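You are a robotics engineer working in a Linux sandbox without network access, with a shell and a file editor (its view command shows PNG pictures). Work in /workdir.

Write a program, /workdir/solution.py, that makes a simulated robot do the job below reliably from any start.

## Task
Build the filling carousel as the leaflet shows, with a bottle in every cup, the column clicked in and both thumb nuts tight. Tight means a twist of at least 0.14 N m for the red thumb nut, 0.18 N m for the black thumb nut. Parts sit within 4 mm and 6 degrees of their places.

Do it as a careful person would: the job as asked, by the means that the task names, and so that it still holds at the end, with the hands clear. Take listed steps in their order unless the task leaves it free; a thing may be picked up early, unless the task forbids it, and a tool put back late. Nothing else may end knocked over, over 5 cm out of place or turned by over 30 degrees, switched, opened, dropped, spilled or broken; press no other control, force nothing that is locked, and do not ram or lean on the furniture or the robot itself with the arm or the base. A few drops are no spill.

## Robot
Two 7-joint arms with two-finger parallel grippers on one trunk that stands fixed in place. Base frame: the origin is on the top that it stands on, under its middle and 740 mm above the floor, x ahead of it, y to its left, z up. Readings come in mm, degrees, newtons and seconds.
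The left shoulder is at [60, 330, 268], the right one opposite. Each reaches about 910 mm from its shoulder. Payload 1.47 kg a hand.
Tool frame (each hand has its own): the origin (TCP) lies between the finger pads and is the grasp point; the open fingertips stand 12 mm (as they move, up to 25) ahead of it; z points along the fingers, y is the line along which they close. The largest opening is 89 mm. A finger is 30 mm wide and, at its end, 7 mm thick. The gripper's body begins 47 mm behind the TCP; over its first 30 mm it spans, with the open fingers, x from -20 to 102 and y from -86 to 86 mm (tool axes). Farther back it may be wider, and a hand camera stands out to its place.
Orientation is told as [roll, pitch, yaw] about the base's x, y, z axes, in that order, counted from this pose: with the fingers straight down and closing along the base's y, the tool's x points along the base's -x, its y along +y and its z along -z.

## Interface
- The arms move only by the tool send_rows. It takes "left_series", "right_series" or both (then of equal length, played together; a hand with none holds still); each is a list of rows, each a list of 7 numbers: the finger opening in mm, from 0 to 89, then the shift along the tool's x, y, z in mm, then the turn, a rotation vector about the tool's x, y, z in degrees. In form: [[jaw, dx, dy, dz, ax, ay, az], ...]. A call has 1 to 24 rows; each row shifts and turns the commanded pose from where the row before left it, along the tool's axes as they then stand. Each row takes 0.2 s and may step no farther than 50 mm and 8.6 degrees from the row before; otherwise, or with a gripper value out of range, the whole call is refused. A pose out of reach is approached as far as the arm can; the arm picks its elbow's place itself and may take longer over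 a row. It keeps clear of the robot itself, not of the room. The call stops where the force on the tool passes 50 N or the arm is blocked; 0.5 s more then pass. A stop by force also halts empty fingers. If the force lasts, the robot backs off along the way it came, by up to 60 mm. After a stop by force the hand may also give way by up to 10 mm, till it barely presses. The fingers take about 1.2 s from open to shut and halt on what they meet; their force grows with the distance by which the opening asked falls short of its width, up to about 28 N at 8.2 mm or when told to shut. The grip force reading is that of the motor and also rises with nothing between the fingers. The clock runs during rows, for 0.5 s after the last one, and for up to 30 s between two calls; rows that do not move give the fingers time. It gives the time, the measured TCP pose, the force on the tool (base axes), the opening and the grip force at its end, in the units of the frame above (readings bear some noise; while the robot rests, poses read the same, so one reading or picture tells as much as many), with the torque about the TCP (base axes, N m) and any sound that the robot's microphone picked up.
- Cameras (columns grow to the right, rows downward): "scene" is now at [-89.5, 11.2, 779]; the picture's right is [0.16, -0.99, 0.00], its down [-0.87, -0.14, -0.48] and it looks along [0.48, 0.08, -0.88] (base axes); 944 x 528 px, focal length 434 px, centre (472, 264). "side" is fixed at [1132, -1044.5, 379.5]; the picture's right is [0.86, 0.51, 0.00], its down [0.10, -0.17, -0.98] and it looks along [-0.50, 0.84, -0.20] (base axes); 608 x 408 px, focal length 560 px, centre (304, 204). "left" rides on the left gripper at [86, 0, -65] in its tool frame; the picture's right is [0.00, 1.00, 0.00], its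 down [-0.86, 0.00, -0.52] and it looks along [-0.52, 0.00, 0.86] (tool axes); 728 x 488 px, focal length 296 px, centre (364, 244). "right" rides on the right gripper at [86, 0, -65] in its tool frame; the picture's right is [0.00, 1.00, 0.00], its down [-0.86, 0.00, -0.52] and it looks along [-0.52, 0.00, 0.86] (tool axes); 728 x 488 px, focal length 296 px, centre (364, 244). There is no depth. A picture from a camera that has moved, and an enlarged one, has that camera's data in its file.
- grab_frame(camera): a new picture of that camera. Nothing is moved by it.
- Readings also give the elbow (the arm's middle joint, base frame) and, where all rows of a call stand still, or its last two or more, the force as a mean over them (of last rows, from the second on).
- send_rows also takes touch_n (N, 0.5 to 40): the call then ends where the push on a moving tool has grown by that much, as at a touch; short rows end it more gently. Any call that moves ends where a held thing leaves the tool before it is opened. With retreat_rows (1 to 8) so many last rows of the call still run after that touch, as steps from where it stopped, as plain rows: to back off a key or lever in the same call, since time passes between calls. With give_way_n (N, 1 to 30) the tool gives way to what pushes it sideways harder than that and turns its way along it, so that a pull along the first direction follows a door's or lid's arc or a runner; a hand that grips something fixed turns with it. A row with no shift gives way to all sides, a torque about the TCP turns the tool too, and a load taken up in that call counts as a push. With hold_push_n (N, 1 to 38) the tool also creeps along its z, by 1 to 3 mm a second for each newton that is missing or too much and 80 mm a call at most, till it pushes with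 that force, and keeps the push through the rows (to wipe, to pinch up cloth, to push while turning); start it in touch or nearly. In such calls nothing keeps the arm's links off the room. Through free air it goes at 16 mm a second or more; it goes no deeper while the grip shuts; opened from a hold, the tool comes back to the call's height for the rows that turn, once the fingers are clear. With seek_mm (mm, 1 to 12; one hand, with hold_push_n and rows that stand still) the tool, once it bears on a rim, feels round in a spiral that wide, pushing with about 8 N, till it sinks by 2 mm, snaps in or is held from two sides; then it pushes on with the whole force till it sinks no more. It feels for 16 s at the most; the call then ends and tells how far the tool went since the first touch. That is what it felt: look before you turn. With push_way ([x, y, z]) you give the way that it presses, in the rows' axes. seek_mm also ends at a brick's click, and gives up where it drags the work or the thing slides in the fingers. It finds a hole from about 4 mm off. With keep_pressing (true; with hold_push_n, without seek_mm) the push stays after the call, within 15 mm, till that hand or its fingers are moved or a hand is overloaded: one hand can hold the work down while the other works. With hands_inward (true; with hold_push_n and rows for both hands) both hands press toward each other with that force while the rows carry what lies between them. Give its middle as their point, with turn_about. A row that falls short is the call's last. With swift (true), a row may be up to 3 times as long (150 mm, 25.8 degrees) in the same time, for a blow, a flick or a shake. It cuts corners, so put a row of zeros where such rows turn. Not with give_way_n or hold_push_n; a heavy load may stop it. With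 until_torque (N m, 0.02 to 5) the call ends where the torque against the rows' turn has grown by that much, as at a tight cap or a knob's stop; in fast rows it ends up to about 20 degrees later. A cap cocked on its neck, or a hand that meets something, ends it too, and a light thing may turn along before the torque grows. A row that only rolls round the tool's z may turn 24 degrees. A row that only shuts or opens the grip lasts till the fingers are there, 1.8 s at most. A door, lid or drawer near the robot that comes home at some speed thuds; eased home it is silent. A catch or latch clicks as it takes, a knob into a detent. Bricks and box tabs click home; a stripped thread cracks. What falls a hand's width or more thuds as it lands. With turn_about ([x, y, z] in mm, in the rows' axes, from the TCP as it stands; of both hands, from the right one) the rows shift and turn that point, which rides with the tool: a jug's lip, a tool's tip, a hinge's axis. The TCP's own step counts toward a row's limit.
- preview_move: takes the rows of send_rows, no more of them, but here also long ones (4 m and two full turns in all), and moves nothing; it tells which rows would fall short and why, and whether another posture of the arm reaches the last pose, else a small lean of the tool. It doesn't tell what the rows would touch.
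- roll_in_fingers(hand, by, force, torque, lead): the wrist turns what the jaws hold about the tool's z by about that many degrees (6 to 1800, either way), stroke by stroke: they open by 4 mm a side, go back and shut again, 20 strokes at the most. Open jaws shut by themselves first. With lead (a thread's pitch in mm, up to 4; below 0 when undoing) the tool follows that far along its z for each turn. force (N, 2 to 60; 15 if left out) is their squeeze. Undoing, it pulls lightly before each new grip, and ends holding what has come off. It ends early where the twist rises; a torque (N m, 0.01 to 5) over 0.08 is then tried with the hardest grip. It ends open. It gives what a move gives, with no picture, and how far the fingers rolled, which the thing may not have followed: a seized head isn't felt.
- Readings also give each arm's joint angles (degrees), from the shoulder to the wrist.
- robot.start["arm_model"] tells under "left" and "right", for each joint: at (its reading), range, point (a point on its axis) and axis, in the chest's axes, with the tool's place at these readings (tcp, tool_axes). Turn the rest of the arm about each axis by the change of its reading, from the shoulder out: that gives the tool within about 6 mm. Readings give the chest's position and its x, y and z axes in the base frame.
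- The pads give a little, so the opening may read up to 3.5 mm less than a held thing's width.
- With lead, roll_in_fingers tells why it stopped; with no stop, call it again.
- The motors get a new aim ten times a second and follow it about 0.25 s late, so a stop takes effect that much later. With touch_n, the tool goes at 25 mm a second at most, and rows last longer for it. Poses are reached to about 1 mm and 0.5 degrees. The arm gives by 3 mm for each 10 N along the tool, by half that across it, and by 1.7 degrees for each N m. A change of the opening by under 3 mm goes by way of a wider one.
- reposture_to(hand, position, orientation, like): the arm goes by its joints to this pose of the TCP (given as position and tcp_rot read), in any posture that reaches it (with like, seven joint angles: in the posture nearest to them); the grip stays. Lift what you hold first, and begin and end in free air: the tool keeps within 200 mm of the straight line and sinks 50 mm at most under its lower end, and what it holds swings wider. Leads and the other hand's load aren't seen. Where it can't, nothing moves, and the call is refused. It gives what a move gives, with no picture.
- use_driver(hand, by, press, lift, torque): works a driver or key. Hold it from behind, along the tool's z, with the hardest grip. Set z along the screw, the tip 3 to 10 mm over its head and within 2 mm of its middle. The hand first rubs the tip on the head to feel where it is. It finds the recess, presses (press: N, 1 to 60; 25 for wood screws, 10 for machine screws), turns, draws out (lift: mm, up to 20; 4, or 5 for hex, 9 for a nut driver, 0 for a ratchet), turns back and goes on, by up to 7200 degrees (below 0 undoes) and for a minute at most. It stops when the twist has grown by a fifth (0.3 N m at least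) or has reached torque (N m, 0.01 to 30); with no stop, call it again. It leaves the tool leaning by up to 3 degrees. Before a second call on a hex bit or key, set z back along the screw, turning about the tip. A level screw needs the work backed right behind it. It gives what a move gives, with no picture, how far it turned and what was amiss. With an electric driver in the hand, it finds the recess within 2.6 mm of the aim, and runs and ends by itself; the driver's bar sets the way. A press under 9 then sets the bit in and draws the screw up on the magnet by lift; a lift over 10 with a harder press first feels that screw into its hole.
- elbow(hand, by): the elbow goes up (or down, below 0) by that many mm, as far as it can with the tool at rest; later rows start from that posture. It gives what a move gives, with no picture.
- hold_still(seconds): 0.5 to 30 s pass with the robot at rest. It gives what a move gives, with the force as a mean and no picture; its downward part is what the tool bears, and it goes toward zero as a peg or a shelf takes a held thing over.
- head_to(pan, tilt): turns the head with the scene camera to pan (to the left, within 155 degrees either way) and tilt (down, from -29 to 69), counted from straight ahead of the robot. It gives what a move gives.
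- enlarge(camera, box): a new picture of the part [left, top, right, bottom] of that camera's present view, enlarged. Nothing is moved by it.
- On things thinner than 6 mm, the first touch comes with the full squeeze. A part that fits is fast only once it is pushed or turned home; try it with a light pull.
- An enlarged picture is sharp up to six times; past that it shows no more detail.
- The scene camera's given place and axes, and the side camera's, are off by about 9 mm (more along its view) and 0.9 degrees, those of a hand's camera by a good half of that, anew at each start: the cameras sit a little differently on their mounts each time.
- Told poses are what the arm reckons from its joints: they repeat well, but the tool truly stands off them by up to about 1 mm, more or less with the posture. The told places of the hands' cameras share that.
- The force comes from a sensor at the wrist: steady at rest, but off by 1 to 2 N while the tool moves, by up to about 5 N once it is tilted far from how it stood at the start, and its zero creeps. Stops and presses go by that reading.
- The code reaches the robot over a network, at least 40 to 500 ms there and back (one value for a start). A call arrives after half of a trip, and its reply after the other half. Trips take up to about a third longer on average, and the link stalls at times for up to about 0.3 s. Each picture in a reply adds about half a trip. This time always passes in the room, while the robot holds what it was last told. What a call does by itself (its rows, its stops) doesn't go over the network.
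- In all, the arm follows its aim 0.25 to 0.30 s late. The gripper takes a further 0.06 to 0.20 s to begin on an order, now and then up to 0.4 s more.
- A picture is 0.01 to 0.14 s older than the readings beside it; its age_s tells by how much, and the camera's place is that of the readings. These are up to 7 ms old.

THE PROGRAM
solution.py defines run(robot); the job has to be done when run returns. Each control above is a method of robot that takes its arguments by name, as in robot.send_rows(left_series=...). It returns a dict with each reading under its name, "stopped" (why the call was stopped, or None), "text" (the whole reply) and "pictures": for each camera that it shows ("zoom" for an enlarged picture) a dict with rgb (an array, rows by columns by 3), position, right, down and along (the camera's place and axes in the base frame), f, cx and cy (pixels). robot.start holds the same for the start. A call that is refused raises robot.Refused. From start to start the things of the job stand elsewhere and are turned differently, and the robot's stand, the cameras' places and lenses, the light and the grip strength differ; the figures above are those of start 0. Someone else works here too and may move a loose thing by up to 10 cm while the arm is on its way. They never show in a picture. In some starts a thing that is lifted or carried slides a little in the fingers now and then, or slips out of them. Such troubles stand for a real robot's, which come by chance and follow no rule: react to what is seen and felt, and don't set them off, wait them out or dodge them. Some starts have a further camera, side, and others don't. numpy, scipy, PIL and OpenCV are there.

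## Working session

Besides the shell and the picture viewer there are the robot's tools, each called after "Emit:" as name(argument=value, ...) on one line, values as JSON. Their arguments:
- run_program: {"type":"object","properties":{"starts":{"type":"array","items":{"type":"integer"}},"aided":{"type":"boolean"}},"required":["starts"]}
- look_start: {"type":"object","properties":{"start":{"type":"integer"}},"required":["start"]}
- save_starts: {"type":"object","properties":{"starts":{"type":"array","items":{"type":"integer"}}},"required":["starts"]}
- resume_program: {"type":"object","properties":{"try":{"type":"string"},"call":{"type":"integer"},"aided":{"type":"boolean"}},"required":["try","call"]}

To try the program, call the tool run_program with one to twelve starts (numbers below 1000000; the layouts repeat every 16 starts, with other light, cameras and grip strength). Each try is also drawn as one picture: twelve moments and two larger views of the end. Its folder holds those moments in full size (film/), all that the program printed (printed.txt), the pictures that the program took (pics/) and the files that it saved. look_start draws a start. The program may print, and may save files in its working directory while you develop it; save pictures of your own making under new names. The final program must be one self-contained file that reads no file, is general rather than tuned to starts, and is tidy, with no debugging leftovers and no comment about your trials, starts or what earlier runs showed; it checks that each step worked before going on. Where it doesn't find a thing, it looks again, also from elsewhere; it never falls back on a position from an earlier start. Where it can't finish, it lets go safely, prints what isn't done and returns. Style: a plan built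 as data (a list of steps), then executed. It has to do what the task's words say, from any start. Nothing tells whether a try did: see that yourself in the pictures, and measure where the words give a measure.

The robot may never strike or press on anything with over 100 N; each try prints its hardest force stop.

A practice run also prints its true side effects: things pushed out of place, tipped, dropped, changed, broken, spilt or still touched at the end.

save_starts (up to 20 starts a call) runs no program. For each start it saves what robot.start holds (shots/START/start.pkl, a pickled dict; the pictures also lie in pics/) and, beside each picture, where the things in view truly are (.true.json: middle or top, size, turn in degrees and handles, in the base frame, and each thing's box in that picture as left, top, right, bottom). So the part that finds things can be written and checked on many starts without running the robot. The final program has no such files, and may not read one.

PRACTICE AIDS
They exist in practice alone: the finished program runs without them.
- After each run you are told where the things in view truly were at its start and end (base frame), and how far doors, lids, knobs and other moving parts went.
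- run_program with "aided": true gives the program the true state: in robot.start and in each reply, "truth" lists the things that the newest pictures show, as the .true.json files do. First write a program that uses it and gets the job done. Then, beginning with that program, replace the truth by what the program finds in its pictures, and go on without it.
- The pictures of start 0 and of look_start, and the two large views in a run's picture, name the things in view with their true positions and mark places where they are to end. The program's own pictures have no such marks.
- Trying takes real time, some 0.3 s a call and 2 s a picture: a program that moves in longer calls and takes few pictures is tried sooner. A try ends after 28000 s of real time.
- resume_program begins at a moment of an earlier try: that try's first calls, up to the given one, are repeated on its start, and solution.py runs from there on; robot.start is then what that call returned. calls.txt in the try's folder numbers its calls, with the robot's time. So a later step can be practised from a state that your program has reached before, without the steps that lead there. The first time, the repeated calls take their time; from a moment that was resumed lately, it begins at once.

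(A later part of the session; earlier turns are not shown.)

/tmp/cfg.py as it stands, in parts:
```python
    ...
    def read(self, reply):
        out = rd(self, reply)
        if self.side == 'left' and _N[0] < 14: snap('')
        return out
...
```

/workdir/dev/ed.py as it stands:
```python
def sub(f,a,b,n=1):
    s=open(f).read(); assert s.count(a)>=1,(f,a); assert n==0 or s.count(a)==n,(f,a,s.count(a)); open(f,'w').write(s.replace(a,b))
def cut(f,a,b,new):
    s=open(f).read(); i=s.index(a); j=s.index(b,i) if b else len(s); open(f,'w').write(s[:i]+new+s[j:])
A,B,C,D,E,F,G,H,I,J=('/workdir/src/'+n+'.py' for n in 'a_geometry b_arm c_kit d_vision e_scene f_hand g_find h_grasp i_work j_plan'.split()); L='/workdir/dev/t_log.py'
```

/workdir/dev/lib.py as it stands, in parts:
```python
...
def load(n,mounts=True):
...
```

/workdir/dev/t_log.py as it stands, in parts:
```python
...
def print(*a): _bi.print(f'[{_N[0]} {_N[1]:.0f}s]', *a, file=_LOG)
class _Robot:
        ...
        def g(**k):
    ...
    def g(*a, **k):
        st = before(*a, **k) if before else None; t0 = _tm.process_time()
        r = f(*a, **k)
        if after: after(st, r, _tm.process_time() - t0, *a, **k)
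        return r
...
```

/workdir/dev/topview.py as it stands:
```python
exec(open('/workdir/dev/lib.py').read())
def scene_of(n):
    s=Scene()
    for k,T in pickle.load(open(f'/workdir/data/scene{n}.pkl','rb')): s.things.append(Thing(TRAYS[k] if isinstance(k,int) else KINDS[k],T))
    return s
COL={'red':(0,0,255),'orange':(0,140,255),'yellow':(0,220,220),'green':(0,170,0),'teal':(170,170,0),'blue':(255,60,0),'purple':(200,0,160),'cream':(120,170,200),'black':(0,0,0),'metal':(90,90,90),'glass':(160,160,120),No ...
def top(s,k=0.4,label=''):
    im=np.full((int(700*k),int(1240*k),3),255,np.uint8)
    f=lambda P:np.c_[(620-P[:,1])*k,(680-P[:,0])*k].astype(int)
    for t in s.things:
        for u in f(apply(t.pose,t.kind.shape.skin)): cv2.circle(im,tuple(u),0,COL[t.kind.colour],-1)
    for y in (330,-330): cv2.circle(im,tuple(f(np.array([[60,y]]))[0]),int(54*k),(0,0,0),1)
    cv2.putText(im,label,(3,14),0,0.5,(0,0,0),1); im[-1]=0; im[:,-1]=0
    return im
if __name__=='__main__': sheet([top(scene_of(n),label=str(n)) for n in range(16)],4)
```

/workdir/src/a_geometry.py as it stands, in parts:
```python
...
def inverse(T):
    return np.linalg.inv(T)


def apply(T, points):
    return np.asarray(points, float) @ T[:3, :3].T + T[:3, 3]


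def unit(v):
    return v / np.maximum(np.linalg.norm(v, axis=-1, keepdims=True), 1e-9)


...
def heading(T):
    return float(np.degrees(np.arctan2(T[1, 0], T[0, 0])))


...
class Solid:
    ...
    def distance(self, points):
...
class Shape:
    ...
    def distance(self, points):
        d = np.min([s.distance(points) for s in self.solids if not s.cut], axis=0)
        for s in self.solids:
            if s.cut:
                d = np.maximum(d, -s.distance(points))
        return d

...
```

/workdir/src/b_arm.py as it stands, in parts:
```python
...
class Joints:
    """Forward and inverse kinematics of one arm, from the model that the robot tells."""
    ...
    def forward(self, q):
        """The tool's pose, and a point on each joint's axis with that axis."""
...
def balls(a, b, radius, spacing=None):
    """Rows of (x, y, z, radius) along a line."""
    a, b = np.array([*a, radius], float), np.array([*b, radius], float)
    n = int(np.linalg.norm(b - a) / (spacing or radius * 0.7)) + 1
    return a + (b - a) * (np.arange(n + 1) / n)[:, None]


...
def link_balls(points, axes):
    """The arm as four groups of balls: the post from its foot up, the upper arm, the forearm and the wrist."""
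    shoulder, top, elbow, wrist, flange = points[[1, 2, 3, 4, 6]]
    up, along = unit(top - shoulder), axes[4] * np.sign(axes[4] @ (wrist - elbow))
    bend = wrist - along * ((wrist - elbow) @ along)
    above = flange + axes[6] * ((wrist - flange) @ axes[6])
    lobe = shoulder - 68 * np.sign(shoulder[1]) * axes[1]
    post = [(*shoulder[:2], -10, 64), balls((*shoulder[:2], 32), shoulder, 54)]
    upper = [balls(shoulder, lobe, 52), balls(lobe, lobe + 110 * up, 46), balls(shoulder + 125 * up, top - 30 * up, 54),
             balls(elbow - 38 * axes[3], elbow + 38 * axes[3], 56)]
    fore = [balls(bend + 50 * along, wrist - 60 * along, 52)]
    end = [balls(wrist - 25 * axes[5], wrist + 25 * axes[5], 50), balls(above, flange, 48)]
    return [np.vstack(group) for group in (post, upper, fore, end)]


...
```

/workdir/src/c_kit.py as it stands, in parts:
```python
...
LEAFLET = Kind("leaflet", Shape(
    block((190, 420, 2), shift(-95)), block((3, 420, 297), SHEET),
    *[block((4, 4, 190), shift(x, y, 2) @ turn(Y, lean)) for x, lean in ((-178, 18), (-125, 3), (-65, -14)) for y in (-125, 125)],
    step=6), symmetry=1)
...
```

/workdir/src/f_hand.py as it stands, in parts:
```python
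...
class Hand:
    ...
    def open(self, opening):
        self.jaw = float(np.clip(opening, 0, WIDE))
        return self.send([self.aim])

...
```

```bash
cd /workdir && sed -n 140,168p src/c_kit.py; cat > /tmp/a.py <<'E'
exec(open('/workdir/dev/lib.py').read())
run='050_start241'
s0=pickle.load(open('/workdir/shots/1/start.pkl','rb'))
for n in (390,393,400,401,408,411,414):
    d=pickle.load(open(f'/workdir/runs/{run}/views/{n}.pkl','rb')); J=Joints(s0,d['side']); Lp=next(T for k,T,b in d['things'] if k=='leaflet')
    T,p,a=J.forward(d['q']); g=link_balls(p,a)
    print(n,d['q'].round(), 'elbow',p[3].round(), [ round((LEAFLET.shape.distance(apply(inverse(Lp),rows[:,:3]))-rows[:,3]).min()) for rows in g], Lp[:3,3].round(), heading(Lp).round(1))
    rows=g[1]; dd=(LEAFLET.shape.distance(apply(inverse(Lp),rows[:,:3]))-rows[:,3]); print('   ',dd.round())
E
OMP_NUM_THREADS=1 python3 /tmp/a.py; cat dev/lib.py; ls runs/050_start241/film runs/050_start241/pics | head -40
```

```text
STRAINER = Kind("strainer", Shape(Solid([(AXIS, 0), (21.6, 0), (22.8, 1.5), (22.8, 6), (26, 6), (26, 18), (23.8, 18),
                                         (23.8, 8), (20.8, 8), (20.8, 2), (AXIS, 2)])),
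                (Grip(6, 18, 52),), "purple", tilts=(0, 180), tips=((60, 0), (75, 8), (75, 18)))

LID = Kind("lid", Shape(rod([(21.6, 0), (22.8, 1.5), (22.8, 6), (26, 6), (26, 9), (7, 9), (7, 25)])),
           (Grip(10, 25, 14), Grip(5, 10, 52)), "teal", tilts=(0, 180, 140), tips=((55, 0), (75, 15)))

SHEET = shift(-1, 0, 2) @ turn(Y, -30)
SHEET_BALLS = placed(SHEET, np.vstack([balls((0, -196, z), (0, 196, z), 10, 12) for z in np.linspace(14, 283, 23)]))
LEAFLET = Kind("leaflet", Shape(
    block((190, 420, 2), shift(-95)), block((3, 420, 297), SHEET),
    *[block((4, 4, 190), shift(x, y, 2) @ turn(Y, lean)) for x, lean in ((-178, 18), (-125, 3), (-65, -14)) for y in (-125, 125)],
    step=6), symmetry=1)


def tray(bore, *fittings):
    """A tray with blocks (length, width, top, x, y) on its floor; the first has a bore of this radius."""
    pan = Solid([(AXIS, 0), (8, 0), (8, 11.6), (5.4, 11.6), (5.4, 4), (AXIS, 4)], half=(152, 112))
    blocks = [block((a, b, top - 3), shift(x, y, 3)) for a, b, top, x, y in fittings]
    hole = rod([(bore, 6), (bore, fittings[0][2])], frame=shift(*fittings[0][3:]), cut=True)
    return Kind("tray", Shape(pan, *blocks, hole, step=4), symmetry=1)


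TRAYS = (tray(10, (32, 32, 32, 30, -80), (45, 8, 12, 115, -42), (45, 8, 12, 115, 25)),
         tray(5, (30, 30, 20, 90, 88), (140, 8, 12, 75, 5), (140, 8, 12, 75, -65), (34, 8, 14, -125, 35), (34, 8, 14, -125, -52),
              (20, 20, 13, -55, -80)))

PARTS = (TURNTABLE, ARM, TUBE, STRAINER, LID, RED_NUT, RING, PIN, FUNNEL, COLUMN, BLACK_NUT, BOTTLE)
import glob,pickle,sys,time,json,os
for f in sorted(glob.glob('/workdir/src/*.py')): exec(compile(open(f).read(),f,'exec'))
np.set_printoptions(precision=2,suppress=True,linewidth=170)
def overlay(v,items,k=1.0,crop=None,flip=None,r=0.7):
    """items: (shape,T[,label]); crop: (centre3d,half mm)"""
    im=v.rgb[...,::-1].copy()
    if crop is not None:
        m=v.project(np.array(crop[0],float)); h=crop[1]*v.scale(np.array(crop[0],float)); size=(crop[2],)*2; k=crop[2]/2/h; A=np.array([[k,0,crop[2]/2-k*m[0]],[0,k,crop[2]/2-k*m[1]]])
    else: A=np.array([[k,0,(k-1)/2],[0,k,(k-1)/2]]); size=tuple((v.size*k).astype(int))
    flip=v.camera.name!='scene' if flip is None else flip
    if flip: A=-A; A[:,2]+=np.array(size)-1
    im=cv2.warpAffine(im,A,size,flags=cv2.INTER_CUBIC)
    for it in items:
        _,u,_,_=seen_edges(v,it[0],it[1]); u=u@A[:,:2].T+A[:,2]
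        for q in u: cv2.circle(im,tuple(np.round(q*16).astype(int)),int(16*r),(0,0,255),-1,cv2.LINE_AA,4)
        if len(it)>2 and len(u): cv2.putText(im,it[2],(int(u[:,0].min()),int(u[:,1].min())-2),0,0.4,(0,255,255),1)
    return im
def sheet(ims,cols,out='/workdir/v/a.png'):
    h=max(i.shape[0] for i in ims); w=max(i.shape[1] for i in ims)
    ims=[np.pad(i,((0,h-i.shape[0]),(0,w-i.shape[1]),(0,0))) for i in ims]
    while len(ims)%cols: ims.append(ims[0]*0)
    cv2.imwrite(out,np.vstack([np.hstack(ims[i:i+cols]) for i in range(0,len(ims),cols)]))
def truth(n):
    T=[]
    for f in sorted(glob.glob(f'/workdir/shots/{n%16}/pics/*.true.json')):
        for t in json.load(open(f))['things']:
            if not any(t['name']==s['name'] and t['centre']==s['centre'] for s in T): T.append(t)
    return T
def load(n,mounts=True):
    d=pickle.load(open(f'/workdir/data/s{n}.pkl','rb')); cams={k:Camera(k) for k in('left','right','scene')}
    if mounts:
        m=pickle.load(open('/workdir/data/mounts.pkl','rb'))[n]
        for k in('left','right'): cams[k].mount=m[k][0]
        d['base']=m['right'][1]
    vs=[]
    for side,tag,p,b in d.pop('pics'):
        v=View(p,cams[side],b); v.tag=tag; v.side=side; vs.append(v)
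    spots = grid((280, -250), (620, 250), 5)
    for k in('left','right'): cams[k].white=np.median(np.vstack([lookup(v.smooth, v.project(spots[v.shows(spots)])) for v in vs if v.side==k and v.tag=='base']),axis=0)
    return vs,d
def rect(v,z,c,half,k=6,T=np.eye(4),grid=10):
    xs=np.arange(-half[0]*k,half[0]*k)/k+c[0]; ys=-np.arange(-half[1]*k,half[1]*k)/k+c[1]
    G=np.stack([*np.meshgrid(xs,ys),np.full((len(ys),len(xs)),z)],-1)
    im=cv2.remap(v.rgb[...,::-1].copy(),v.project(apply(T,G)).astype(np.float32),None,cv2.INTER_CUBIC)
    if grid:
      for g in range(int(np.ceil(xs[0]/grid))*grid,int(xs[-1])+1,grid):
        x=int(round((g-xs[0])*k)); im[::6,x:x+1]=(0,0,255); cv2.putText(im,str(g),(x+1,10),0,0.35,(0,255,255),1)
      for g in range(int(np.ceil(ys[-1]/grid))*grid,int(ys[0])+1,grid):
        y=int(round((ys[0]-g)*k)); im[y:y+1,::6]=(0,0,255); cv2.putText(im,str(g),(0,y-1),0,0.35,(0,255,255),1)
    return im
def pfit(views,make,par,T,free,dof=(1,1,0,0,0,1),ranges=(3,1.5,0.8,0.6)):
    from scipy.spatial import cKDTree
    par=dict(par); dof=np.flatnonzero(dof)
    for rng in ranges:
      for it in range(2):
        S=make(par); Sd={n:make({**par,n:par[n]+0.3}) for n in free}; rows=[];res=[];ws=[]
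        for v in views:
            eye=apply(inverse(T),v.eye); P,u,n,_=seen_edges(v,S,T)
            if len(P)<8: continue
            px=float(v.scale(apply(T,S.middle))); off,cl=v.edges_across(u,n,max(1.5,rng*px)); sc=cl*np.exp(-(off/max(1.5,rng*px))**2); k=sc.argmax(1); i=np.arange(len(k)); off=off[i,k]; ok=cl[i,k]>0.3; J=[]
            Pa,Ta=S.edges(eye); Tn=Ta[cKDTree(Pa).query(P)[1]]
            for d in dof: J.append(((v.project(apply(nudge(T,np.eye(6)[d]*0.01),P))-u)*n).sum(1)/0.01)
            for nm in free:
                P2,T2=Sd[nm].edges(eye); _,i=cKDTree(np.c_[P2,T2*3]).query(np.c_[P,Tn*3]); d=P2[i]-P; d-=T2[i]*(d*T2[i]).sum(1)[:,None]
                d[np.linalg.norm(d,axis=1)>0.55]=0
                J.append(((v.project(apply(T,P+d))-u)*n).sum(1)/0.3)
            rows.append(np.array(J).T[ok]/px); res.append(off[ok]/px)
        J=np.vstack(rows); r=np.concatenate(res); x=np.zeros(J.shape[1])
        for k in range(6):
            w=1/(1+((r-J@x)/(rng*0.35))**2)**2; x=np.linalg.solve(J.T@(J*w[:,None])+0.05*np.eye(len(x)),J.T@(w*r))
        st=np.zeros(6); st[dof]=x[:len(dof)]; T=nudge(T,st)
        for i,nm in enumerate(free): par[nm]+=x[len(dof)+i]
    print({k:round(float(par[k]),1) for k in free},'T',np.round(T[:3,3],1),round(heading(T),2),'med',round(float(np.median(abs(r))),2))
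    return par,T
KINDS={k.name:k for k in (*PARTS,BASE,LEAFLET,UNSEEN)}
def view(run,n):
    """logged view n of a run -> view, scene, record"""
    d=pickle.load(open(f'/workdir/runs/{run}/views/{n}.pkl','rb')); cam=Camera(d['side']); cam.mount=d['mount']; cam.white=d['white']; A=d['told']
    v=View(dict(rgb=cv2.imread(f'/workdir/runs/{run}/views/{n}.png')[...,::-1].copy(),f=d['f'],cx=d['centre'][0]+.5,cy=d['centre'][1]+.5,right=A[:3,0],down=A[:3,1],along=A[:3,2],position=A[:3,3]),cam,d['blockers'])
    sc=Scene(); sc.things=[Thing(TRAYS[k] if isinstance(k,int) else KINDS[k],T,b) for k,T,b in d['things']]
    return v,sc,d
def hands_at(start,sc,d):
    sys.path.insert(0,'/workdir/dev'); from mock import Mock
    r=Mock(globals(),start%16); H=[Hand(r,s,sc) for s in('left','right')]; H[0].other,H[1].other=H[1],H[0]
    for h in H:
        q=d['q'] if h.side==d['side'] else min(h.joints.postures(h.home),key=lambda q:abs(q[2]))
        r.d[h.side+'_width']=d['width']; h.read(r.setq(h.side,q)); h.aim=h.at; h.jaw=h.width
    return H
def run_views(run,a=0,b=60):
    """logged views a..b with the mounts and whites that the run ended up with"""
    ns=sorted(int(os.path.basename(f)[:-4]) for f in glob.glob(f'/workdir/runs/{run}/views/*.pkl')); cams={}; vs=[]
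    for n in ns:
        d=pickle.load(open(f'/workdir/runs/{run}/views/{n}.pkl','rb'))
        if d['mount'].any(): c=cams.setdefault(d['side'],Camera(d['side'])); c.mount=d['mount']; c.white=d['white']
    for n in ns:
        if a<=n<=b:
            v,_,d=view(run,n); v.camera=cams.get(d['side'],v.camera); v.update(); v.n=n; v.side=d['side']; vs.append(v)
    return vs
runs/050_start241/film:
00_0s.png
01_44s.png
02_69s.png
03_131s.png
04_188s.png
05_244s.png
06_337s.png
07_502s.png
08_713s.png
09_1010s.png
10_1134s.png
11_1306s.png

runs/050_start241/pics:
000_left.json
000_left.png
000_right.json
000_right.png
000_scene.json
000_scene.png
000_side.json
000_side.png
006_left.json
006_left.png
007_zoom.json
007_zoom.png
010_left.json
010_left.png
011_zoom.json
011_zoom.png
013_left.json
013_left.png
014_zoom.json
014_zoom.png
018_left.json
018_left.png
019_zoom.json
019_zoom.png
022_left.jsonTraceback (most recent call last):
  File "/tmp/a.py", line 7, in <module>
    print(n,d['q'].round(), 'elbow',p[3].round(), [ round((LEAFLET.shape.distance(apply(inverse(Lp),rows[:,:3]))-rows[:,3]).min()) for rows in g], Lp[:3,3].round(), heading(Lp).round(1))
                                                                                                                                                                     ^^^^^^^^^^^^^^^^^
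AttributeError: 'float' object has no attribute 'round'
```

```bash
cd /workdir && sed -i 's/heading(Lp).round(1)/round(heading(Lp),1)/' /tmp/a.py && OMP_NUM_THREADS=1 python3 /tmp/a.py; python3 - <<'E'
import pickle
s=pickle.load(open('/workdir/shots/1/start.pkl','rb'))
print(s['arm_model']['right'])
E
```

```text
390 [ 35. -10.   3. 155. -38.  69. 149.] elbow [  58. -328.  566.] [-3, 28, 112, 87] [265. -58.   0.] 1.4
    [ 28.  29.  42.  48.  58.  74.  94. 116. 112. 143. 175. 208. 241. 261. 258. 260.]
393 [ 31.  -7.   0. 159. -45.  62. 152.] elbow [  74. -321.  565.] [-3, 26, 102, 73] [265. -58.   0.] 1.4
    [ 28.  26.  38.  44.  53.  69.  89. 111. 108. 139. 171. 203. 236. 257. 253. 254.]
400 [ 40.  42.  -5.  73.  26. 104.  29.] elbow [ 245. -182.  449.] [-3, 28, 247, 284] [265. -58.   0.] 1.4
    [ 28.  31.  47.  53.  42.  40.  45.  55.  42.  69.  97. 127. 157. 181. 166. 153.]
401 [ 40.  42.  -5.  73.  26. 104.  29.] elbow [ 245. -182.  449.] [-3, 28, 247, 284] [265. -58.   0.] 1.4
    [ 28.  31.  47.  53.  42.  40.  45.  55.  42.  69.  97. 127. 157. 181. 166. 153.]
408 [ 35.  57.  -3.  48.  25. 115.  31.] elbow [ 286. -176.  385.] [-3, 21, 237, 334] [265. -58.   0.] 1.4
    [ 28.  29.  42.  48.  32.  22.  22.  26.  21.  48.  77. 107. 137. 169. 151. 134.]
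411 [ 39.  27. -15.  94.   8.  60.  31.] elbow [ 207. -228.  506.] [-3, 28, 272, 355] [265. -58.   0.] 1.4
    [ 28.  31.  46.  52.  48.  52.  63.  78.  65.  93. 122. 154. 185. 209. 200. 191.]
414 [ 39.  30. -14.  97.   8.  54.  28.] elbow [ 217. -220.  495.] [-3, 28, 262, 332] [265. -58.   0.] 1.4
    [ 28.  31.  46.  52.  46.  49.  59.  73.  61.  88. 118. 149. 180. 205. 194. 184.]
{'at': [66.22, -17.05, -37.0, 120.56, -10.62, 73.49, -146.51], 'range': [[-175.0, 175.0], [-116.0, 118.0], [-175.0, 175.0], [-3.0, 181.0], [-175.0, 175.0], [-95.0, 178.0], [-175.0, 175.0]], 'point': [[60.0, -330.0, 0.0], [60.0, -330.0, 0.0], [25.4, -408.6, 280.2], [70.4, -384.7, 292.5], [370.2, -203.4, 268.0], [370.2, -203.4, 268.0], [433.6, -161.5, 171.0]], 'axis': [[0.0, 0.0, 1.0], [-0.9151, 0.4033, 0.0], [-0.1182, -0.2682, 0.9561], [-0.4988, 0.8486, 0.1764], [0.7995, 0.529, -0.2846], [-0.5519, 0.8339, -0.0003], [-0.0002, -0.0005, -1.0]], 'slides': [False, False, False, False, False, False, False], 'tcp': [433.5, -161.6, 21.2], 'tool_axes': [[-1.0, -0.0002, 0.0002], [-0.0002, 1.0, -0.0005], [-0.0002, -0.0005, -1.0]]}
```

View /workdir/runs/050_start241/film.png

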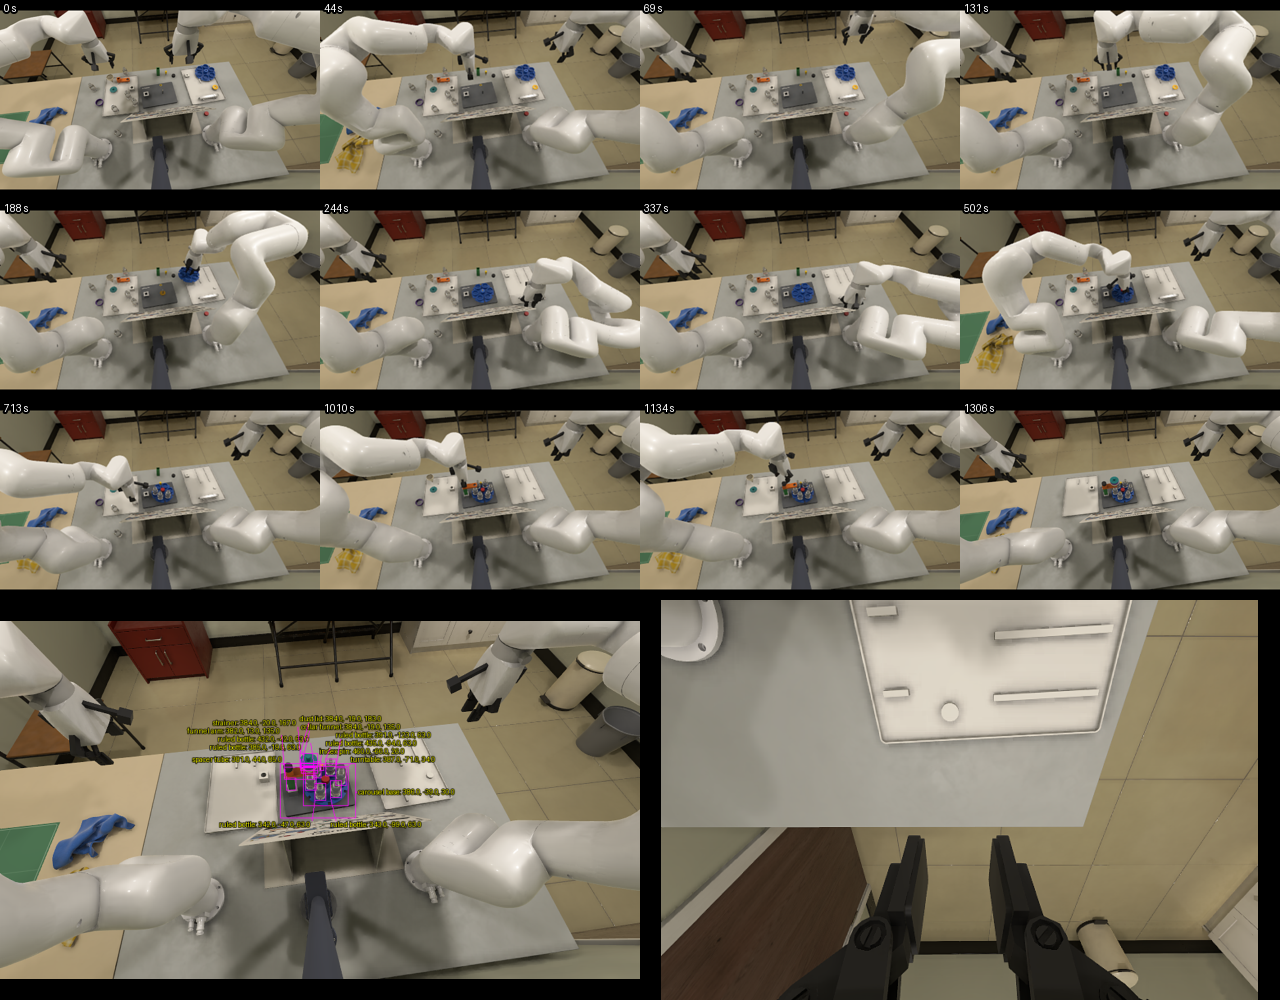

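```bash
cd /workdir && cat src/h_grasp.py
```

```text
# ---------------------------------------------------------------- choosing a grasp

PAD_HALF, PAD_LENGTH = 13.0, 32.0
STEEPEST = 68.0


@dataclass(eq=False)
class Family:
    """Tool poses in a part's frame that differ only by a shift, each with a cost for how poorly it holds."""
    grip: Grip
    tools: np.ndarray
    costs: np.ndarray


@dataclass(eq=False)
class Grasp:
    """tool: the tool's pose in the part's frame. posture: that in which the arm comes up to the part."""
    grip: Grip
    tool: np.ndarray
    cost: float
    posture: np.ndarray


@lru_cache(maxsize=None)
def family(kind, grip, azimuth, lean):
    """The ways to lay the pads on a grip from this direction without meeting the rest of the part."""
    length, tip = grip.high - grip.low, fingertip(grip.width)
    frame = shift(grip.x) @ turn(Z, azimuth)
    facing = turn(Y, lean) @ pose(axes=DOWN) @ shift(z=-tip)
    heights = np.arange(grip.low - 12.5, grip.high + 13, 1.5 if length < 30 else 5)
    tools = np.array([frame @ shift(x, 0, z) @ facing for x in np.arange(-20, 21, 4) for z in heights])
    backs = inverse(tools)
    line = placed_all(backs, np.c_[apply(frame, np.outer(np.linspace(grip.low, grip.high, 41), Z)), np.zeros(41)]).reshape(len(tools), 41, 4)
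    held = (np.abs(line[..., 0]) < PAD_HALF) & (line[..., 2] < tip) & (line[..., 2] > tip - PAD_LENGTH)
    overlap, full = held.mean(1) * length, min(length, 22)
    centre = (line * held[..., None]).sum(1) / (held.sum(1)[:, None] + 1e-9)
    weight = np.linalg.norm(np.cross(backs[:, :3] @ np.r_[kind.shape.middle, 1] - centre[:, :3], backs[:, :3, 2]), axis=1)
    costs = (6 * np.maximum(1 - overlap / full, 0) + 0.1 * np.abs(centre[:, 0]) + 0.03 * weight + 0.03 * (tip - centre[:, 2])
             + 0.03 * np.abs(np.sin(np.radians(lean))) * np.linalg.norm(backs[:, :3] @ np.r_[kind.shape.middle, 1] - centre[:, :3], axis=1)
             + kind.rank(grip))
    keep = np.flatnonzero(overlap >= 0.45 * full)
    rows = placed_all(tools[keep], np.vstack([hand_balls(round(grip.width + 2 * k)) for k in (2, PLAY + 1)]))
    room = (kind.shape.distance(rows[:, :3]) - rows[:, 3]).reshape(len(keep), -1).min(1) if len(keep) else np.zeros(0)
    costs[keep] += 2 * np.maximum(1.5 - room, 0)
    keep = keep[room > 0.5]
    return Family(grip, tools[keep], costs[keep])


def directions(kind, step):
    for grip in kind.grips:
        period = 360 / (kind.symmetry or 360)
        for azimuth in np.arange(0, period, 360 / (grip.sides or 24)):
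            for lean in np.arange(-180, 180, step):
                yield grip, float(azimuth + grip.phase), float(lean)


def slant_cost(parts, tool):
    """For each pose of the part, a cost for how far from straight down the tool then points."""
    _, roll, down = -(parts @ tool)[:, 2, :3].T
    slant = np.degrees(np.arccos(np.clip(down, -1, 1)))
    return np.where((slant < STEEPEST) & (np.abs(roll) < 0.5), (slant / 20) ** 1.5 + 3 * np.abs(roll), np.inf)


def padded_hand(opening):
    """The hand with a margin round all but its fingers."""
    rows = hand_balls(round(opening))
    return rows + np.outer(rows[:, 3] > 8, (0, 0, 0, 3))


def least_room(scene, thing, tools, rows, wanted):
    """The room of these balls at each of the wanted tool poses, the thing aside; 0 for the other poses."""
    room = np.zeros(len(tools))
    if wanted.any():
        room[wanted] = scene.room(placed_all(tools[wanted], rows), [thing]).reshape(wanted.sum(), -1).min(1)
    return room


def crowding(scene, thing, parts, group):
    """For each pose of the part and each tool pose, a cost for how slanted the hand is and how little room it has."""
    slants = slant_cost(parts, group.tools[0])
    closing = [padded_hand(opening)[::3] for opening in np.arange(group.grip.width, group.grip.opening, 15)]
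    rows = np.vstack([*closing, padded_hand(group.grip.opening)])
    costs = np.full((len(parts), len(group.tools)), np.inf)
    for k in np.flatnonzero(np.isfinite(slants)):
        tools = parts[k] @ group.tools
        berth = post_room(tools, group.grip.opening)
        coarse = least_room(scene, thing, tools, BODY_BALLS, berth > -4)
        room = least_room(scene, thing, tools, rows, coarse > 3)
        cost = slants[k] + 2.5 / np.maximum(room, 0.6) + 10 / np.maximum(coarse, 3) + np.maximum(10 - berth, 0)
        costs[k] = np.where(room > 0.6, cost, np.inf)
    return costs


def stand_off(thing, T):
    """How far the tool has to go back from T for the fingertips to be well clear of the part."""
    return float(fingertip(20) - apply(inverse(T) @ thing.pose, thing.kind.shape.skin)[:, 2].min().clip(-20, 20) + 14)


def fetch_poses(thing, T):
    """From where the hand looks, from where it closes in, where it grips, and where it lifts the part to."""
    near = backed(T, stand_off(thing, T))
    if by_a_post(T):
        return [backed(near, 8), near, T, backed(near, 8)]
    return [backed(near, 45), near, T, raised(T, 40)]


def set_poses(T, rise):
    """From where the hand lowers the part, where it lets go, and where it backs off to."""
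    return [raised(T, rise + 25), T, backed(T, 60)]


def postures_for(hand, thing, opening, poses):
    """A few postures at the first of the poses from which the arm can go through the others."""
    if hand.tool_room(chain(poses[0], poses[1:], 8, 8), hand_balls(round(opening)), [thing]).min() > 0.5:
        yield from itertools.islice(hand.postures(poses[0], opening, poses[1:]), 3)


def fetch_posture(hand, thing, grip, T):
    """A posture that the arm can get into, and from which it can fetch the part at the tool pose T; or None."""
    for q in postures_for(hand, thing, grip.opening, fetch_poses(thing, T)):
        if not hand.may_take(T, grip.opening):
            break
        if hand.swing_way(q, grip.opening):
            return q
    return None


def can_set(hand, thing, grip, T, rise):
    return next(postures_for(hand, thing, grip.width + 2 * PLAY, set_poses(T, rise)), None) is not None


def pose_costs(hand, thing, parts, group):
    """The crowding, and more where the hand has to turn far, has been before in this step, or has met something."""
    tools = parts @ group.tools[len(group.tools) // 2]

    def times(poses):
        return sum((np.einsum("nij,ij->n", tools[:, :3, :3], T[:3, :3]) > 2.8)
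                   & (np.linalg.norm(tools[:, :3, 3] - T[:3, 3], axis=1) < 60) for T in poses)

    costs = 0.3 * (1 - tools[:, :3, 0] @ hand.at[:3, 0]) + 2.5 * times(hand.tried)
    return crowding(hand.scene, thing, parts, group) + np.where(times(hand.barred) > 1, np.inf, costs)[:, None]


def choose_grasp(hand, thing, ends, rise, suits=lambda grip, tools: True, step=15.0, known=None):
    """The best grasp with which this hand can take the thing and lower it by rise into one of the ends, or None.

    suits tells of a grip and tool poses in the part's frame which of them will do. Ways of approach are tried step degrees apart.
    known keeps what was learnt about taking the thing, for calls that differ in their ends alone.
    """
    kind, ends, known = thing.kind, np.reshape(ends, (-1, 4, 4)), {} if known is None else known
    level = np.eye(4) if kind.symmetry else turn(Z, np.degrees(np.arctan2(thing.pose[2, 1], thing.pose[2, 0])))
    starts = np.array([thing.pose @ level @ T for T in kind.turns(step)])
    ranked = []
    for grip, azimuth, lean in directions(kind, step):
        tool = turn(Z, azimuth) @ turn(Y, lean) @ pose(axes=DOWN)
        least = slant_cost(starts, tool).min() + slant_cost(ends, tool).min(initial=np.inf) + kind.rank(grip)
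        if np.isfinite(least) and suits(grip, tool):
            ranked.append((least, (grip, azimuth, lean)))
    best = None
    for least, direction in sorted(ranked, key=lambda entry: entry[0]):
        if best and least + 3 >= best.cost:
            break
        group = family(kind, *direction)
        keep = np.broadcast_to(suits(group.grip, group.tools), group.costs.shape)
        if keep.any():
            group = Family(group.grip, group.tools[keep], group.costs[keep])
            if (hand, direction) not in known:
                known[hand, direction] = pose_costs(hand, thing, starts, group)
            best = best_of_family(hand, thing, group, starts, known[hand, direction], ends, rise, best)
    return best


def best_of_family(hand, thing, group, starts, takes, ends, rise, best):
    """The cheapest grasp of the group that the arm can do, if it beats the best; starts that it cannot do are struck from takes."""
    leaves = None
    posture = lru_cache(maxsize=None)(lambda i, k: fetch_posture(hand, thing, group.grip, starts[i] @ group.tools[k]))
    while True:
        total = group.costs + takes.min(0) + (0 if leaves is None else leaves.min(0))
        k = total.argmin()
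        i = takes[:, k].argmin()
        if total[k] >= (best.cost if best else np.inf):
            return best
        if posture(i, k) is None:
            takes[i] = np.inf
        elif leaves is None:
            leaves = pose_costs(hand, thing, ends, group)
        elif can_set(hand, thing, group.grip, ends[leaves[:, k].argmin()] @ group.tools[k], rise):
            return Grasp(group.grip, inverse(thing.pose) @ starts[i] @ group.tools[k], total[k], posture(i, k))
        else:
            leaves[leaves[:, k].argmin()] = np.inf


def jaw_azimuth(tool):
    """From which side of the part's axis a tool with this pose in the part's frame comes."""
    return float(np.degrees(np.arctan2(-tool[0, 1], tool[1, 1])))


def choose_end(hand, ends, rise):
    """The one of the ends into which the hand can best lower what it holds, or None."""
    ends, tool = np.reshape(ends, (-1, 4, 4)), inverse(hand.hold)
    if not hand.load.kind.symmetry:
        ends = ends @ turn(Z, -jaw_azimuth(tool))
    costs = pose_costs(hand, hand.load, ends, Family(hand.grip, tool[None], np.zeros(1)))[:, 0]
    for k in np.argsort(costs)[:np.isfinite(costs).sum()]:
        if can_set(hand, hand.load, hand.grip, ends[k] @ tool, rise):
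            return ends[k]
    return None


def free_spots(hand, thing):
    """A few flat and open spots near the thing that are handy for this hand, and for the other if that has to roll the nuts."""
    scene, radius = hand.scene, thing.kind.shape.radius
    spots = scene.floor(grid((340, -480), (580, 480), 12))
    rings = [apply(turn(Z, a), reach * X) for a in range(0, 360, 30) for reach in (radius / 2, radius + 8)]
    flat = np.all([(np.abs(scene.floor(spots + ring)[:, 2] - spots[:, 2]) < 1) & (scene.point_room(spots + ring + 3 * Z, [thing]) > 2.5)
                   for ring in rings], axis=0)
    room = np.min([scene.point_room(spots + ring + 45 * Z, [thing]) for ring in rings], axis=0)
    costs = 0.02 * np.linalg.norm(spots - thing.middle, axis=1) + 0.03 * np.linalg.norm(spots - (450, 230 * hand.sign, 0), axis=1) - room / 2
    if not hand.may_roll():
        costs += 0.3 * np.maximum(np.linalg.norm(spots - hand.other.joints.points[0] * (1, 1, 0), axis=1) - 670, 0)
    costs[~flat | (spots[:, 2] > 5)] = np.inf
    for _ in range(2):
        if np.isfinite(costs.min()):
            best = spots[costs.argmin()]
            costs[np.linalg.norm(spots - best, axis=1) < 70] = np.inf
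            yield best


def rest_ends(hand, thing, rest):
    """The poses in which a part can take this rest at a free spot."""
    spins = [T for T in thing.kind.turns()[::1 if thing.kind.symmetry else 12] if abs(rest[2, 2]) < 0.99 or T[0, 0] > 0.99]
    return [shift(*spot) @ turn(Z, yaw) @ rest @ spin for spot in free_spots(hand, thing) for yaw in range(0, 360, 30) for spin in spins]
```

```bash
cd /workdir && cat > dev/lobe2.py <<'E'
# room between a filled upper arm and the leaflet at the logged views
exec(open('/workdir/dev/lib.py').read())
for run in sys.argv[1:]:
    run=os.path.basename(run)
    ns=sorted(int(os.path.basename(f)[:-4]) for f in glob.glob(f'/workdir/runs/{run}/views/*.pkl'))
    if not ns: continue
    s0=pickle.load(open(f'/workdir/shots/{int(run.split("start")[1])%16}/start.pkl','rb')); out=[]
    for n in ns:
        d=pickle.load(open(f'/workdir/runs/{run}/views/{n}.pkl','rb')); J=Joints(s0,d['side']); Lp=next((T for k,T,b in d['things'] if k=='leaflet'),None)
        if Lp is None: continue
        T,p,a=J.forward(d['q']); sh,top=p[1],p[2]; up=unit(top-sh); lat=-np.sign(sh[1])*a[1]
        G=np.array([(u,v) for u in np.arange(0,69,17) for v in np.arange(0,200,10) if v<=125 or u==0])
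        P=sh+G[:,:1]*lat+G[:,1:]*up; dd=LEAFLET.shape.distance(apply(inverse(Lp),P)); r=dd.min()
        if r<66: out.append(f"{n}{d['side'][0]} {r:.0f}@{G[dd.argmin()]} {d['q'][:2].round().astype(int)}")
    print(run,round(Lp[1,3]),' | '.join(out))
E
OMP_NUM_THREADS=1 python3 dev/lobe2.py runs/04[1-48]* runs/050*
```

```text
042_start33 -59 392r 64@[ 0 40] [79 51] | 395r 63@[ 0 40] [78 53]
042_start43 27 
042_start45 10 118r 66@[68  0] [-18  36] | 119r 66@[68  0] [-18  36] | 252l 64@[68  0] [ 12 -29] | 255l 64@[68  0] [ 12 -26]
042_start46 -11 
043_start48 37 
043_start53 35 359l 65@[ 0 70] [66 50] | 362l 61@[ 0 70] [64 53]
043_start57 37 
043_start62 -13 
044_start210 38 449l 64@[ 0 60] [90 62]
044_start212 38 299l 64@[ 0 70] [59 51]
044_start215 36 
044_start223 38 492l 66@[51 30] [27 32]
048_start225 -60 382r 63@[ 0 40] [40 42] | 383r 63@[ 0 40] [40 42] | 390r 50@[ 0 60] [35 57]
048_start229 33 379l 65@[ 0 70] [66 51] | 382l 62@[ 0 70] [64 53]
048_start230 37 137l 64@[68 10] [15 18]
048_start234 -59 83r 65@[17 40] [37 40] | 86r 62@[17 40] [35 43] | 422r 64@[51  0] [10 -7]
050_start241 -58 400r 64@[ 0 50] [40 42] | 401r 64@[ 0 50] [40 42] | 408r 51@[ 0 60] [35 57]
050_start247 37 531l 65@[ 0 60] [75 54]
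050_start250 -59 83r 64@[ 0 50] [38 42] | 86r 62@[ 0 50] [36 45]
050_start252 -59 83r 62@[ 0 50] [67 49] | 86r 60@[ 0 50] [64 51] | 388r 64@[ 0 50] [40 42] | 401r 58@[ 0 50] [67 55]
```

```bash
cd /workdir && for r in runs/04[1-8]* runs/050*; do echo -n "$r "; grep -m1 "hardest press" $r/log.txt | cut -c1-150; echo; done | grep -v "^$"; cat runs/050_start241/printed.txt | head
```

```text
runs/042_start33 
runs/042_start43 
runs/042_start45 
runs/042_start46 
runs/043_start48 
runs/043_start53 
runs/043_start57 
runs/043_start62 
runs/044_start210 
runs/044_start212 
runs/044_start215 
runs/044_start223 
runs/045_start215 
runs/046_start215 
runs/047_start25 
runs/048_start225 
runs/048_start229 
runs/048_start230 
runs/048_start234 
runs/050_start241 [407 850s]    send r  | the right upper arm leant on something, up to 31 N / hardest press of base, trunk or arm so far: 31 N | F [-0.3 -0.1 -0.2] w 2
runs/050_start247 
runs/050_start250 
runs/050_start252 
calls 589 sim 1306 cpu 130 real 1133 MB 661
```

```bash
cd /workdir && awk -F'[[ ]' '$2>=104 && $2<=176' runs/050_start252/log.txt | cut -c1-300;  awk -F'[[ ]' '$2>=101 && $2<=125' runs/050_start241/log.txt | cut -c1-300
```

```text
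[104 177s]      sits turntable [-0.3  0.3 -0.5 -0.1 -0.   0.1] 0.77 0.85 
[104 177s] == red thumb nut [ 397. -256.   12.] t0 right None 0cpu
[105 181s] == red thumb nut [ 397. -256.   12.] t0 left cost 3.6 w27.3 slant 0 tip [-0.  0.  4.] 1cpu
[109 188s]      track [ 0.3  0.7  0.1 -0.   0.  -0.1] 0.85 1.00
[112 191s]      track [-0.3  0.1 -0.  -0.  -0.   0.1] 0.85 1.00
[114 194s]      send l touch=7 |  | F [-0.2  0.4  0.2] w 47.6 at [ 397.  -254.5   32.3]
[116 197s]      send l touch=12 |  | F [-0.3  0.2 -0.5] w 27.6 at [ 396.8 -254.6   40.7]
[119 201s]      hold red thumb nut [-0.1 -0.1 -0.2  0.   0.1 -0. ] w 27.6  g [ 0. -0.  1.] 0.71 0.61
[120 201s]      base [-0.2 -0.1  0. ] onto [-0.2 -0.1  0.   0.   0.   0. ]
[124 204s]      send l touch=6 | row 1 (left hand): TOUCH | F [ 0.5  0.1 -2.7] w 27.6 at [394.8 -91.3  85.6]
[124 204s]      sink 7.0
[125 256s]      roll l torqu=0.17 | fingers rolled: 720.0 / strokes: 6 | F [-0.7  0.  -0.4] w 41.6 at [394.8 -91.1  88. ]
[127 323s]      roll l torqu=0.17 | fingers rolled: 1070.0 / strokes: 7 | F [-0.3  0.2 -0.1] w 41.6 at [394.9 -92.2  85.4]
[128 370s]    roll l torqu=0.17 | fingers rolled: 489.0 / strokes: 5 / stopped: the twist at the wrist rose to the torque asked for | F [-0.4  0.2  0.3] w 41.6 at [395.2 -91.9  83.9]
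[131 560s]    roll l  | fingers rolled: -720.0 / strokes: 5 / stopped: it has come off its thread and is still held | F [-0.1  0.5 -0.6] w 27.6 at [395.4 -91.   96.9]
[131 560s] red thumb nut: the red thumb nut does not come tight
[134 564s]  SLID red thumb nut [ 0.3  0.1  5.5 -0.   2.9 -0. ] w 27.6  g [ 0. -0.  1.] 0.70 0.67
[134 564s] red thumb nut: the red thumb nut has slid in the fingers
[137 572s]      hold red thumb nut [-0.4  0.1 -0.3 -0.  -0.1 -0. ] w 27.6  g [ 0.1 -0.   1. ] 0.78 0.68
[139 575s]      send l touch=3 | row 1 (left hand): TOUCH | F [-0.6  0.1  0. ] w 27.6 at [484.4 229.4  38.1]
[142 577s]      track [ 0.7 -0.2 -0.2 -0.  -0.   0. ] 0.87 1.00
[142 577s] put down [484. 228.  12.] 0
[142 577s] red thumb nut: the red thumb nut could not be set as it was held
[144 580s] == red thumb nut [484. 228.  12.] t0 left cost 3.5 w27.3 slant 0 tip [ 0. -0.  4.] 1cpu
[146 583s]   SWERVE left [ 42.   5. -28. 134.   4.  42.  74.] [ 38.   5. -24. 134.   4.  42.  74.]
[147 583s]      track [-0.7  0.7  0.  -0.   0.  -0. ] 0.88 1.00
[150 584s]      track [ 0.4 -0.4 -0.   0.  -0.  -0.2] 0.84 1.00
[152 588s]      send l touch=7 |  | F [-0.2  0.3  0. ] w 47.6 at [483.6 228.8  32.6]
[154 590s]      send l touch=12 |  | F [-0.4  0.1 -0.1] w 27.6 at [483.9 227.7  40.6]
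[157 595s]      hold red thumb nut [-0.1  0.  -0.1 -0.   0.3  0. ] w 27.6  g [ 0. -0.  1.] 0.64 0.64
[158 595s]      base [-0.  0.  0.] onto [-0.  0.  0.  0.  0.  0.]
[162 599s]      send l touch=6 | row 1 (left hand): TOUCH | F [-0.2 -0.3  0.6] w 27.6 at [394.6 -91.3  86.5]
[162 599s]      sink 7.8
[163 641s]      roll l torqu=0.17 | fingers rolled: 720.0 / strokes: 5 | F [0.  0.4 0. ] w 41.6 at [395.1 -92.1  84.7]
[165 707s]      roll l torqu=0.17 | fingers rolled: 1020.0 / strokes: 7 | F [-0.6  0.  -0.5] w 41.6 at [395.  -91.8  82.4]
[166 753s]    roll l torqu=0.17 | fingers rolled: 412.0 / strokes: 5 / stopped: the twist at the wrist rose to the torque asked for | F [-0.3 -0.2 -0.7] w 41.6 at [394.9 -91.6  81.2]
[174 762s]      send l touch=12 | row 1 (left hand): TOUCH | F [-0.4  0.4 -0.1] w 27.3 at [394.9 -91.6  81.1]
[175 763s]    tighten True [0.19, 0.19, 0.2, 0.22, 0.23, 0.24, 0.02]
[101 204s]      sits turntable [ 0.   0.3 -0.8 -0.  -0.1 -0.1] 0.82 0.88 
[101 204s] == red thumb nut [ 199. -331.    8.] t0 right None 0cpu
[102 207s] == red thumb nut [ 199. -331.    8.] t0 left None 1cpu
[104 216s]   SHORT preview_move right hand would fall short: row 1 (row 1: the arm would meet the robot's body; short by 7.0 mm and 2.0 degrees; no clear posture reaches the last pose from here; it does with the tool turned by [-14.0, 2.0, 4.0] degrees about the base axes)
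[109 216s] == red thumb nut [ 199. -331.    8.] t0 right cost 7.5 w27.3 slant 15 tip [-4.   0.1  7. ] 21cpu
[115 244s]      track [ 0.4 -0.6 -0.1 -0.   0.  -0. ] 0.83 1.00
[118 246s]      track [-0.  -0.1 -0.   0.  -0.  -0.1] 0.72 1.00
[120 250s]      send r touch=7 | row 1 (right hand): TOUCH | F [-0.2  0.  -0.1] w 34.4 at [ 207.8 -332.6   51.9]
[122 252s] red thumb nut: the fingers did not reach the red thumb nut
```

```bash
cd /workdir && cp -r src /tmp/src_050 && (OMP_NUM_THREADS=1 timeout 500 python3 dev/g1.py 1 10 12 5 > /tmp/g1_old.txt 2>&1 &) ; sleep 8; python3 - <<'E'
exec(open('/workdir/dev/ed.py').read())
sub(B,"""    upper = [balls(shoulder, lobe, 52), balls(lobe, lobe + 110 * up, 46), balls(shoulder + 125 * up, top - 30 * up, 54),
             balls(elbow - 38 * axes[3], elbow + 38 * axes[3], 56)]""","""    upper = [balls(shoulder, lobe, 52), balls(lobe, lobe + 110 * up, 46), balls(shoulder, top - 30 * up, 54, 22),
             balls((shoulder + lobe) / 2, (shoulder + lobe) / 2 + 110 * up, 52, 22), balls(elbow - 38 * axes[3], elbow + 38 * axes[3], 56)]""",1)
E
OMP_NUM_THREADS=1 timeout 500 python3 dev/g1.py 1 10 12 5; echo; cat /tmp/g1_old.txt
```

```text
1 red thumb nut aside [ 198. -334.    8.] r c7.8 w27 l20 tip8,8.5 to [array([ 436., -216.,    0.]), array([ 364., -216.,    0.])] t0 32s
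10 red thumb nut aside [ 205. -353.    9.] r c6.1 w27 l15 tip4,7.0 to [array([ 340., -204.,    0.]), array([ 400., -276.,    4.])] t0 32s
12 
5 bottle l c6.5 w19 l30 tip4,70.0 | black thumb nut aside [ 152. -225.    8.] r c9.2 w27 l30 tip8,10.0 to [array([ 424., -216.,    4.]), array([ 376., -276.,    4.])] t0 22s

1 red thumb nut aside [ 198. -334.    8.] r c7.8 w27 l20 tip8,8.5 to [array([ 436., -216.,    0.]), array([ 364., -216.,    0.])] t0 31s
10 red thumb nut aside [ 205. -353.    9.] r c6.1 w27 l15 tip4,7.0 to [array([ 340., -204.,    0.]), array([ 400., -276.,    4.])] t0 31s
12 
5 black thumb nut aside [ 152. -225.    8.] r c9.2 w27 l30 tip8,10.0 to [array([ 424., -216.,    4.]), array([ 376., -276.,    4.])] t0 20s
```

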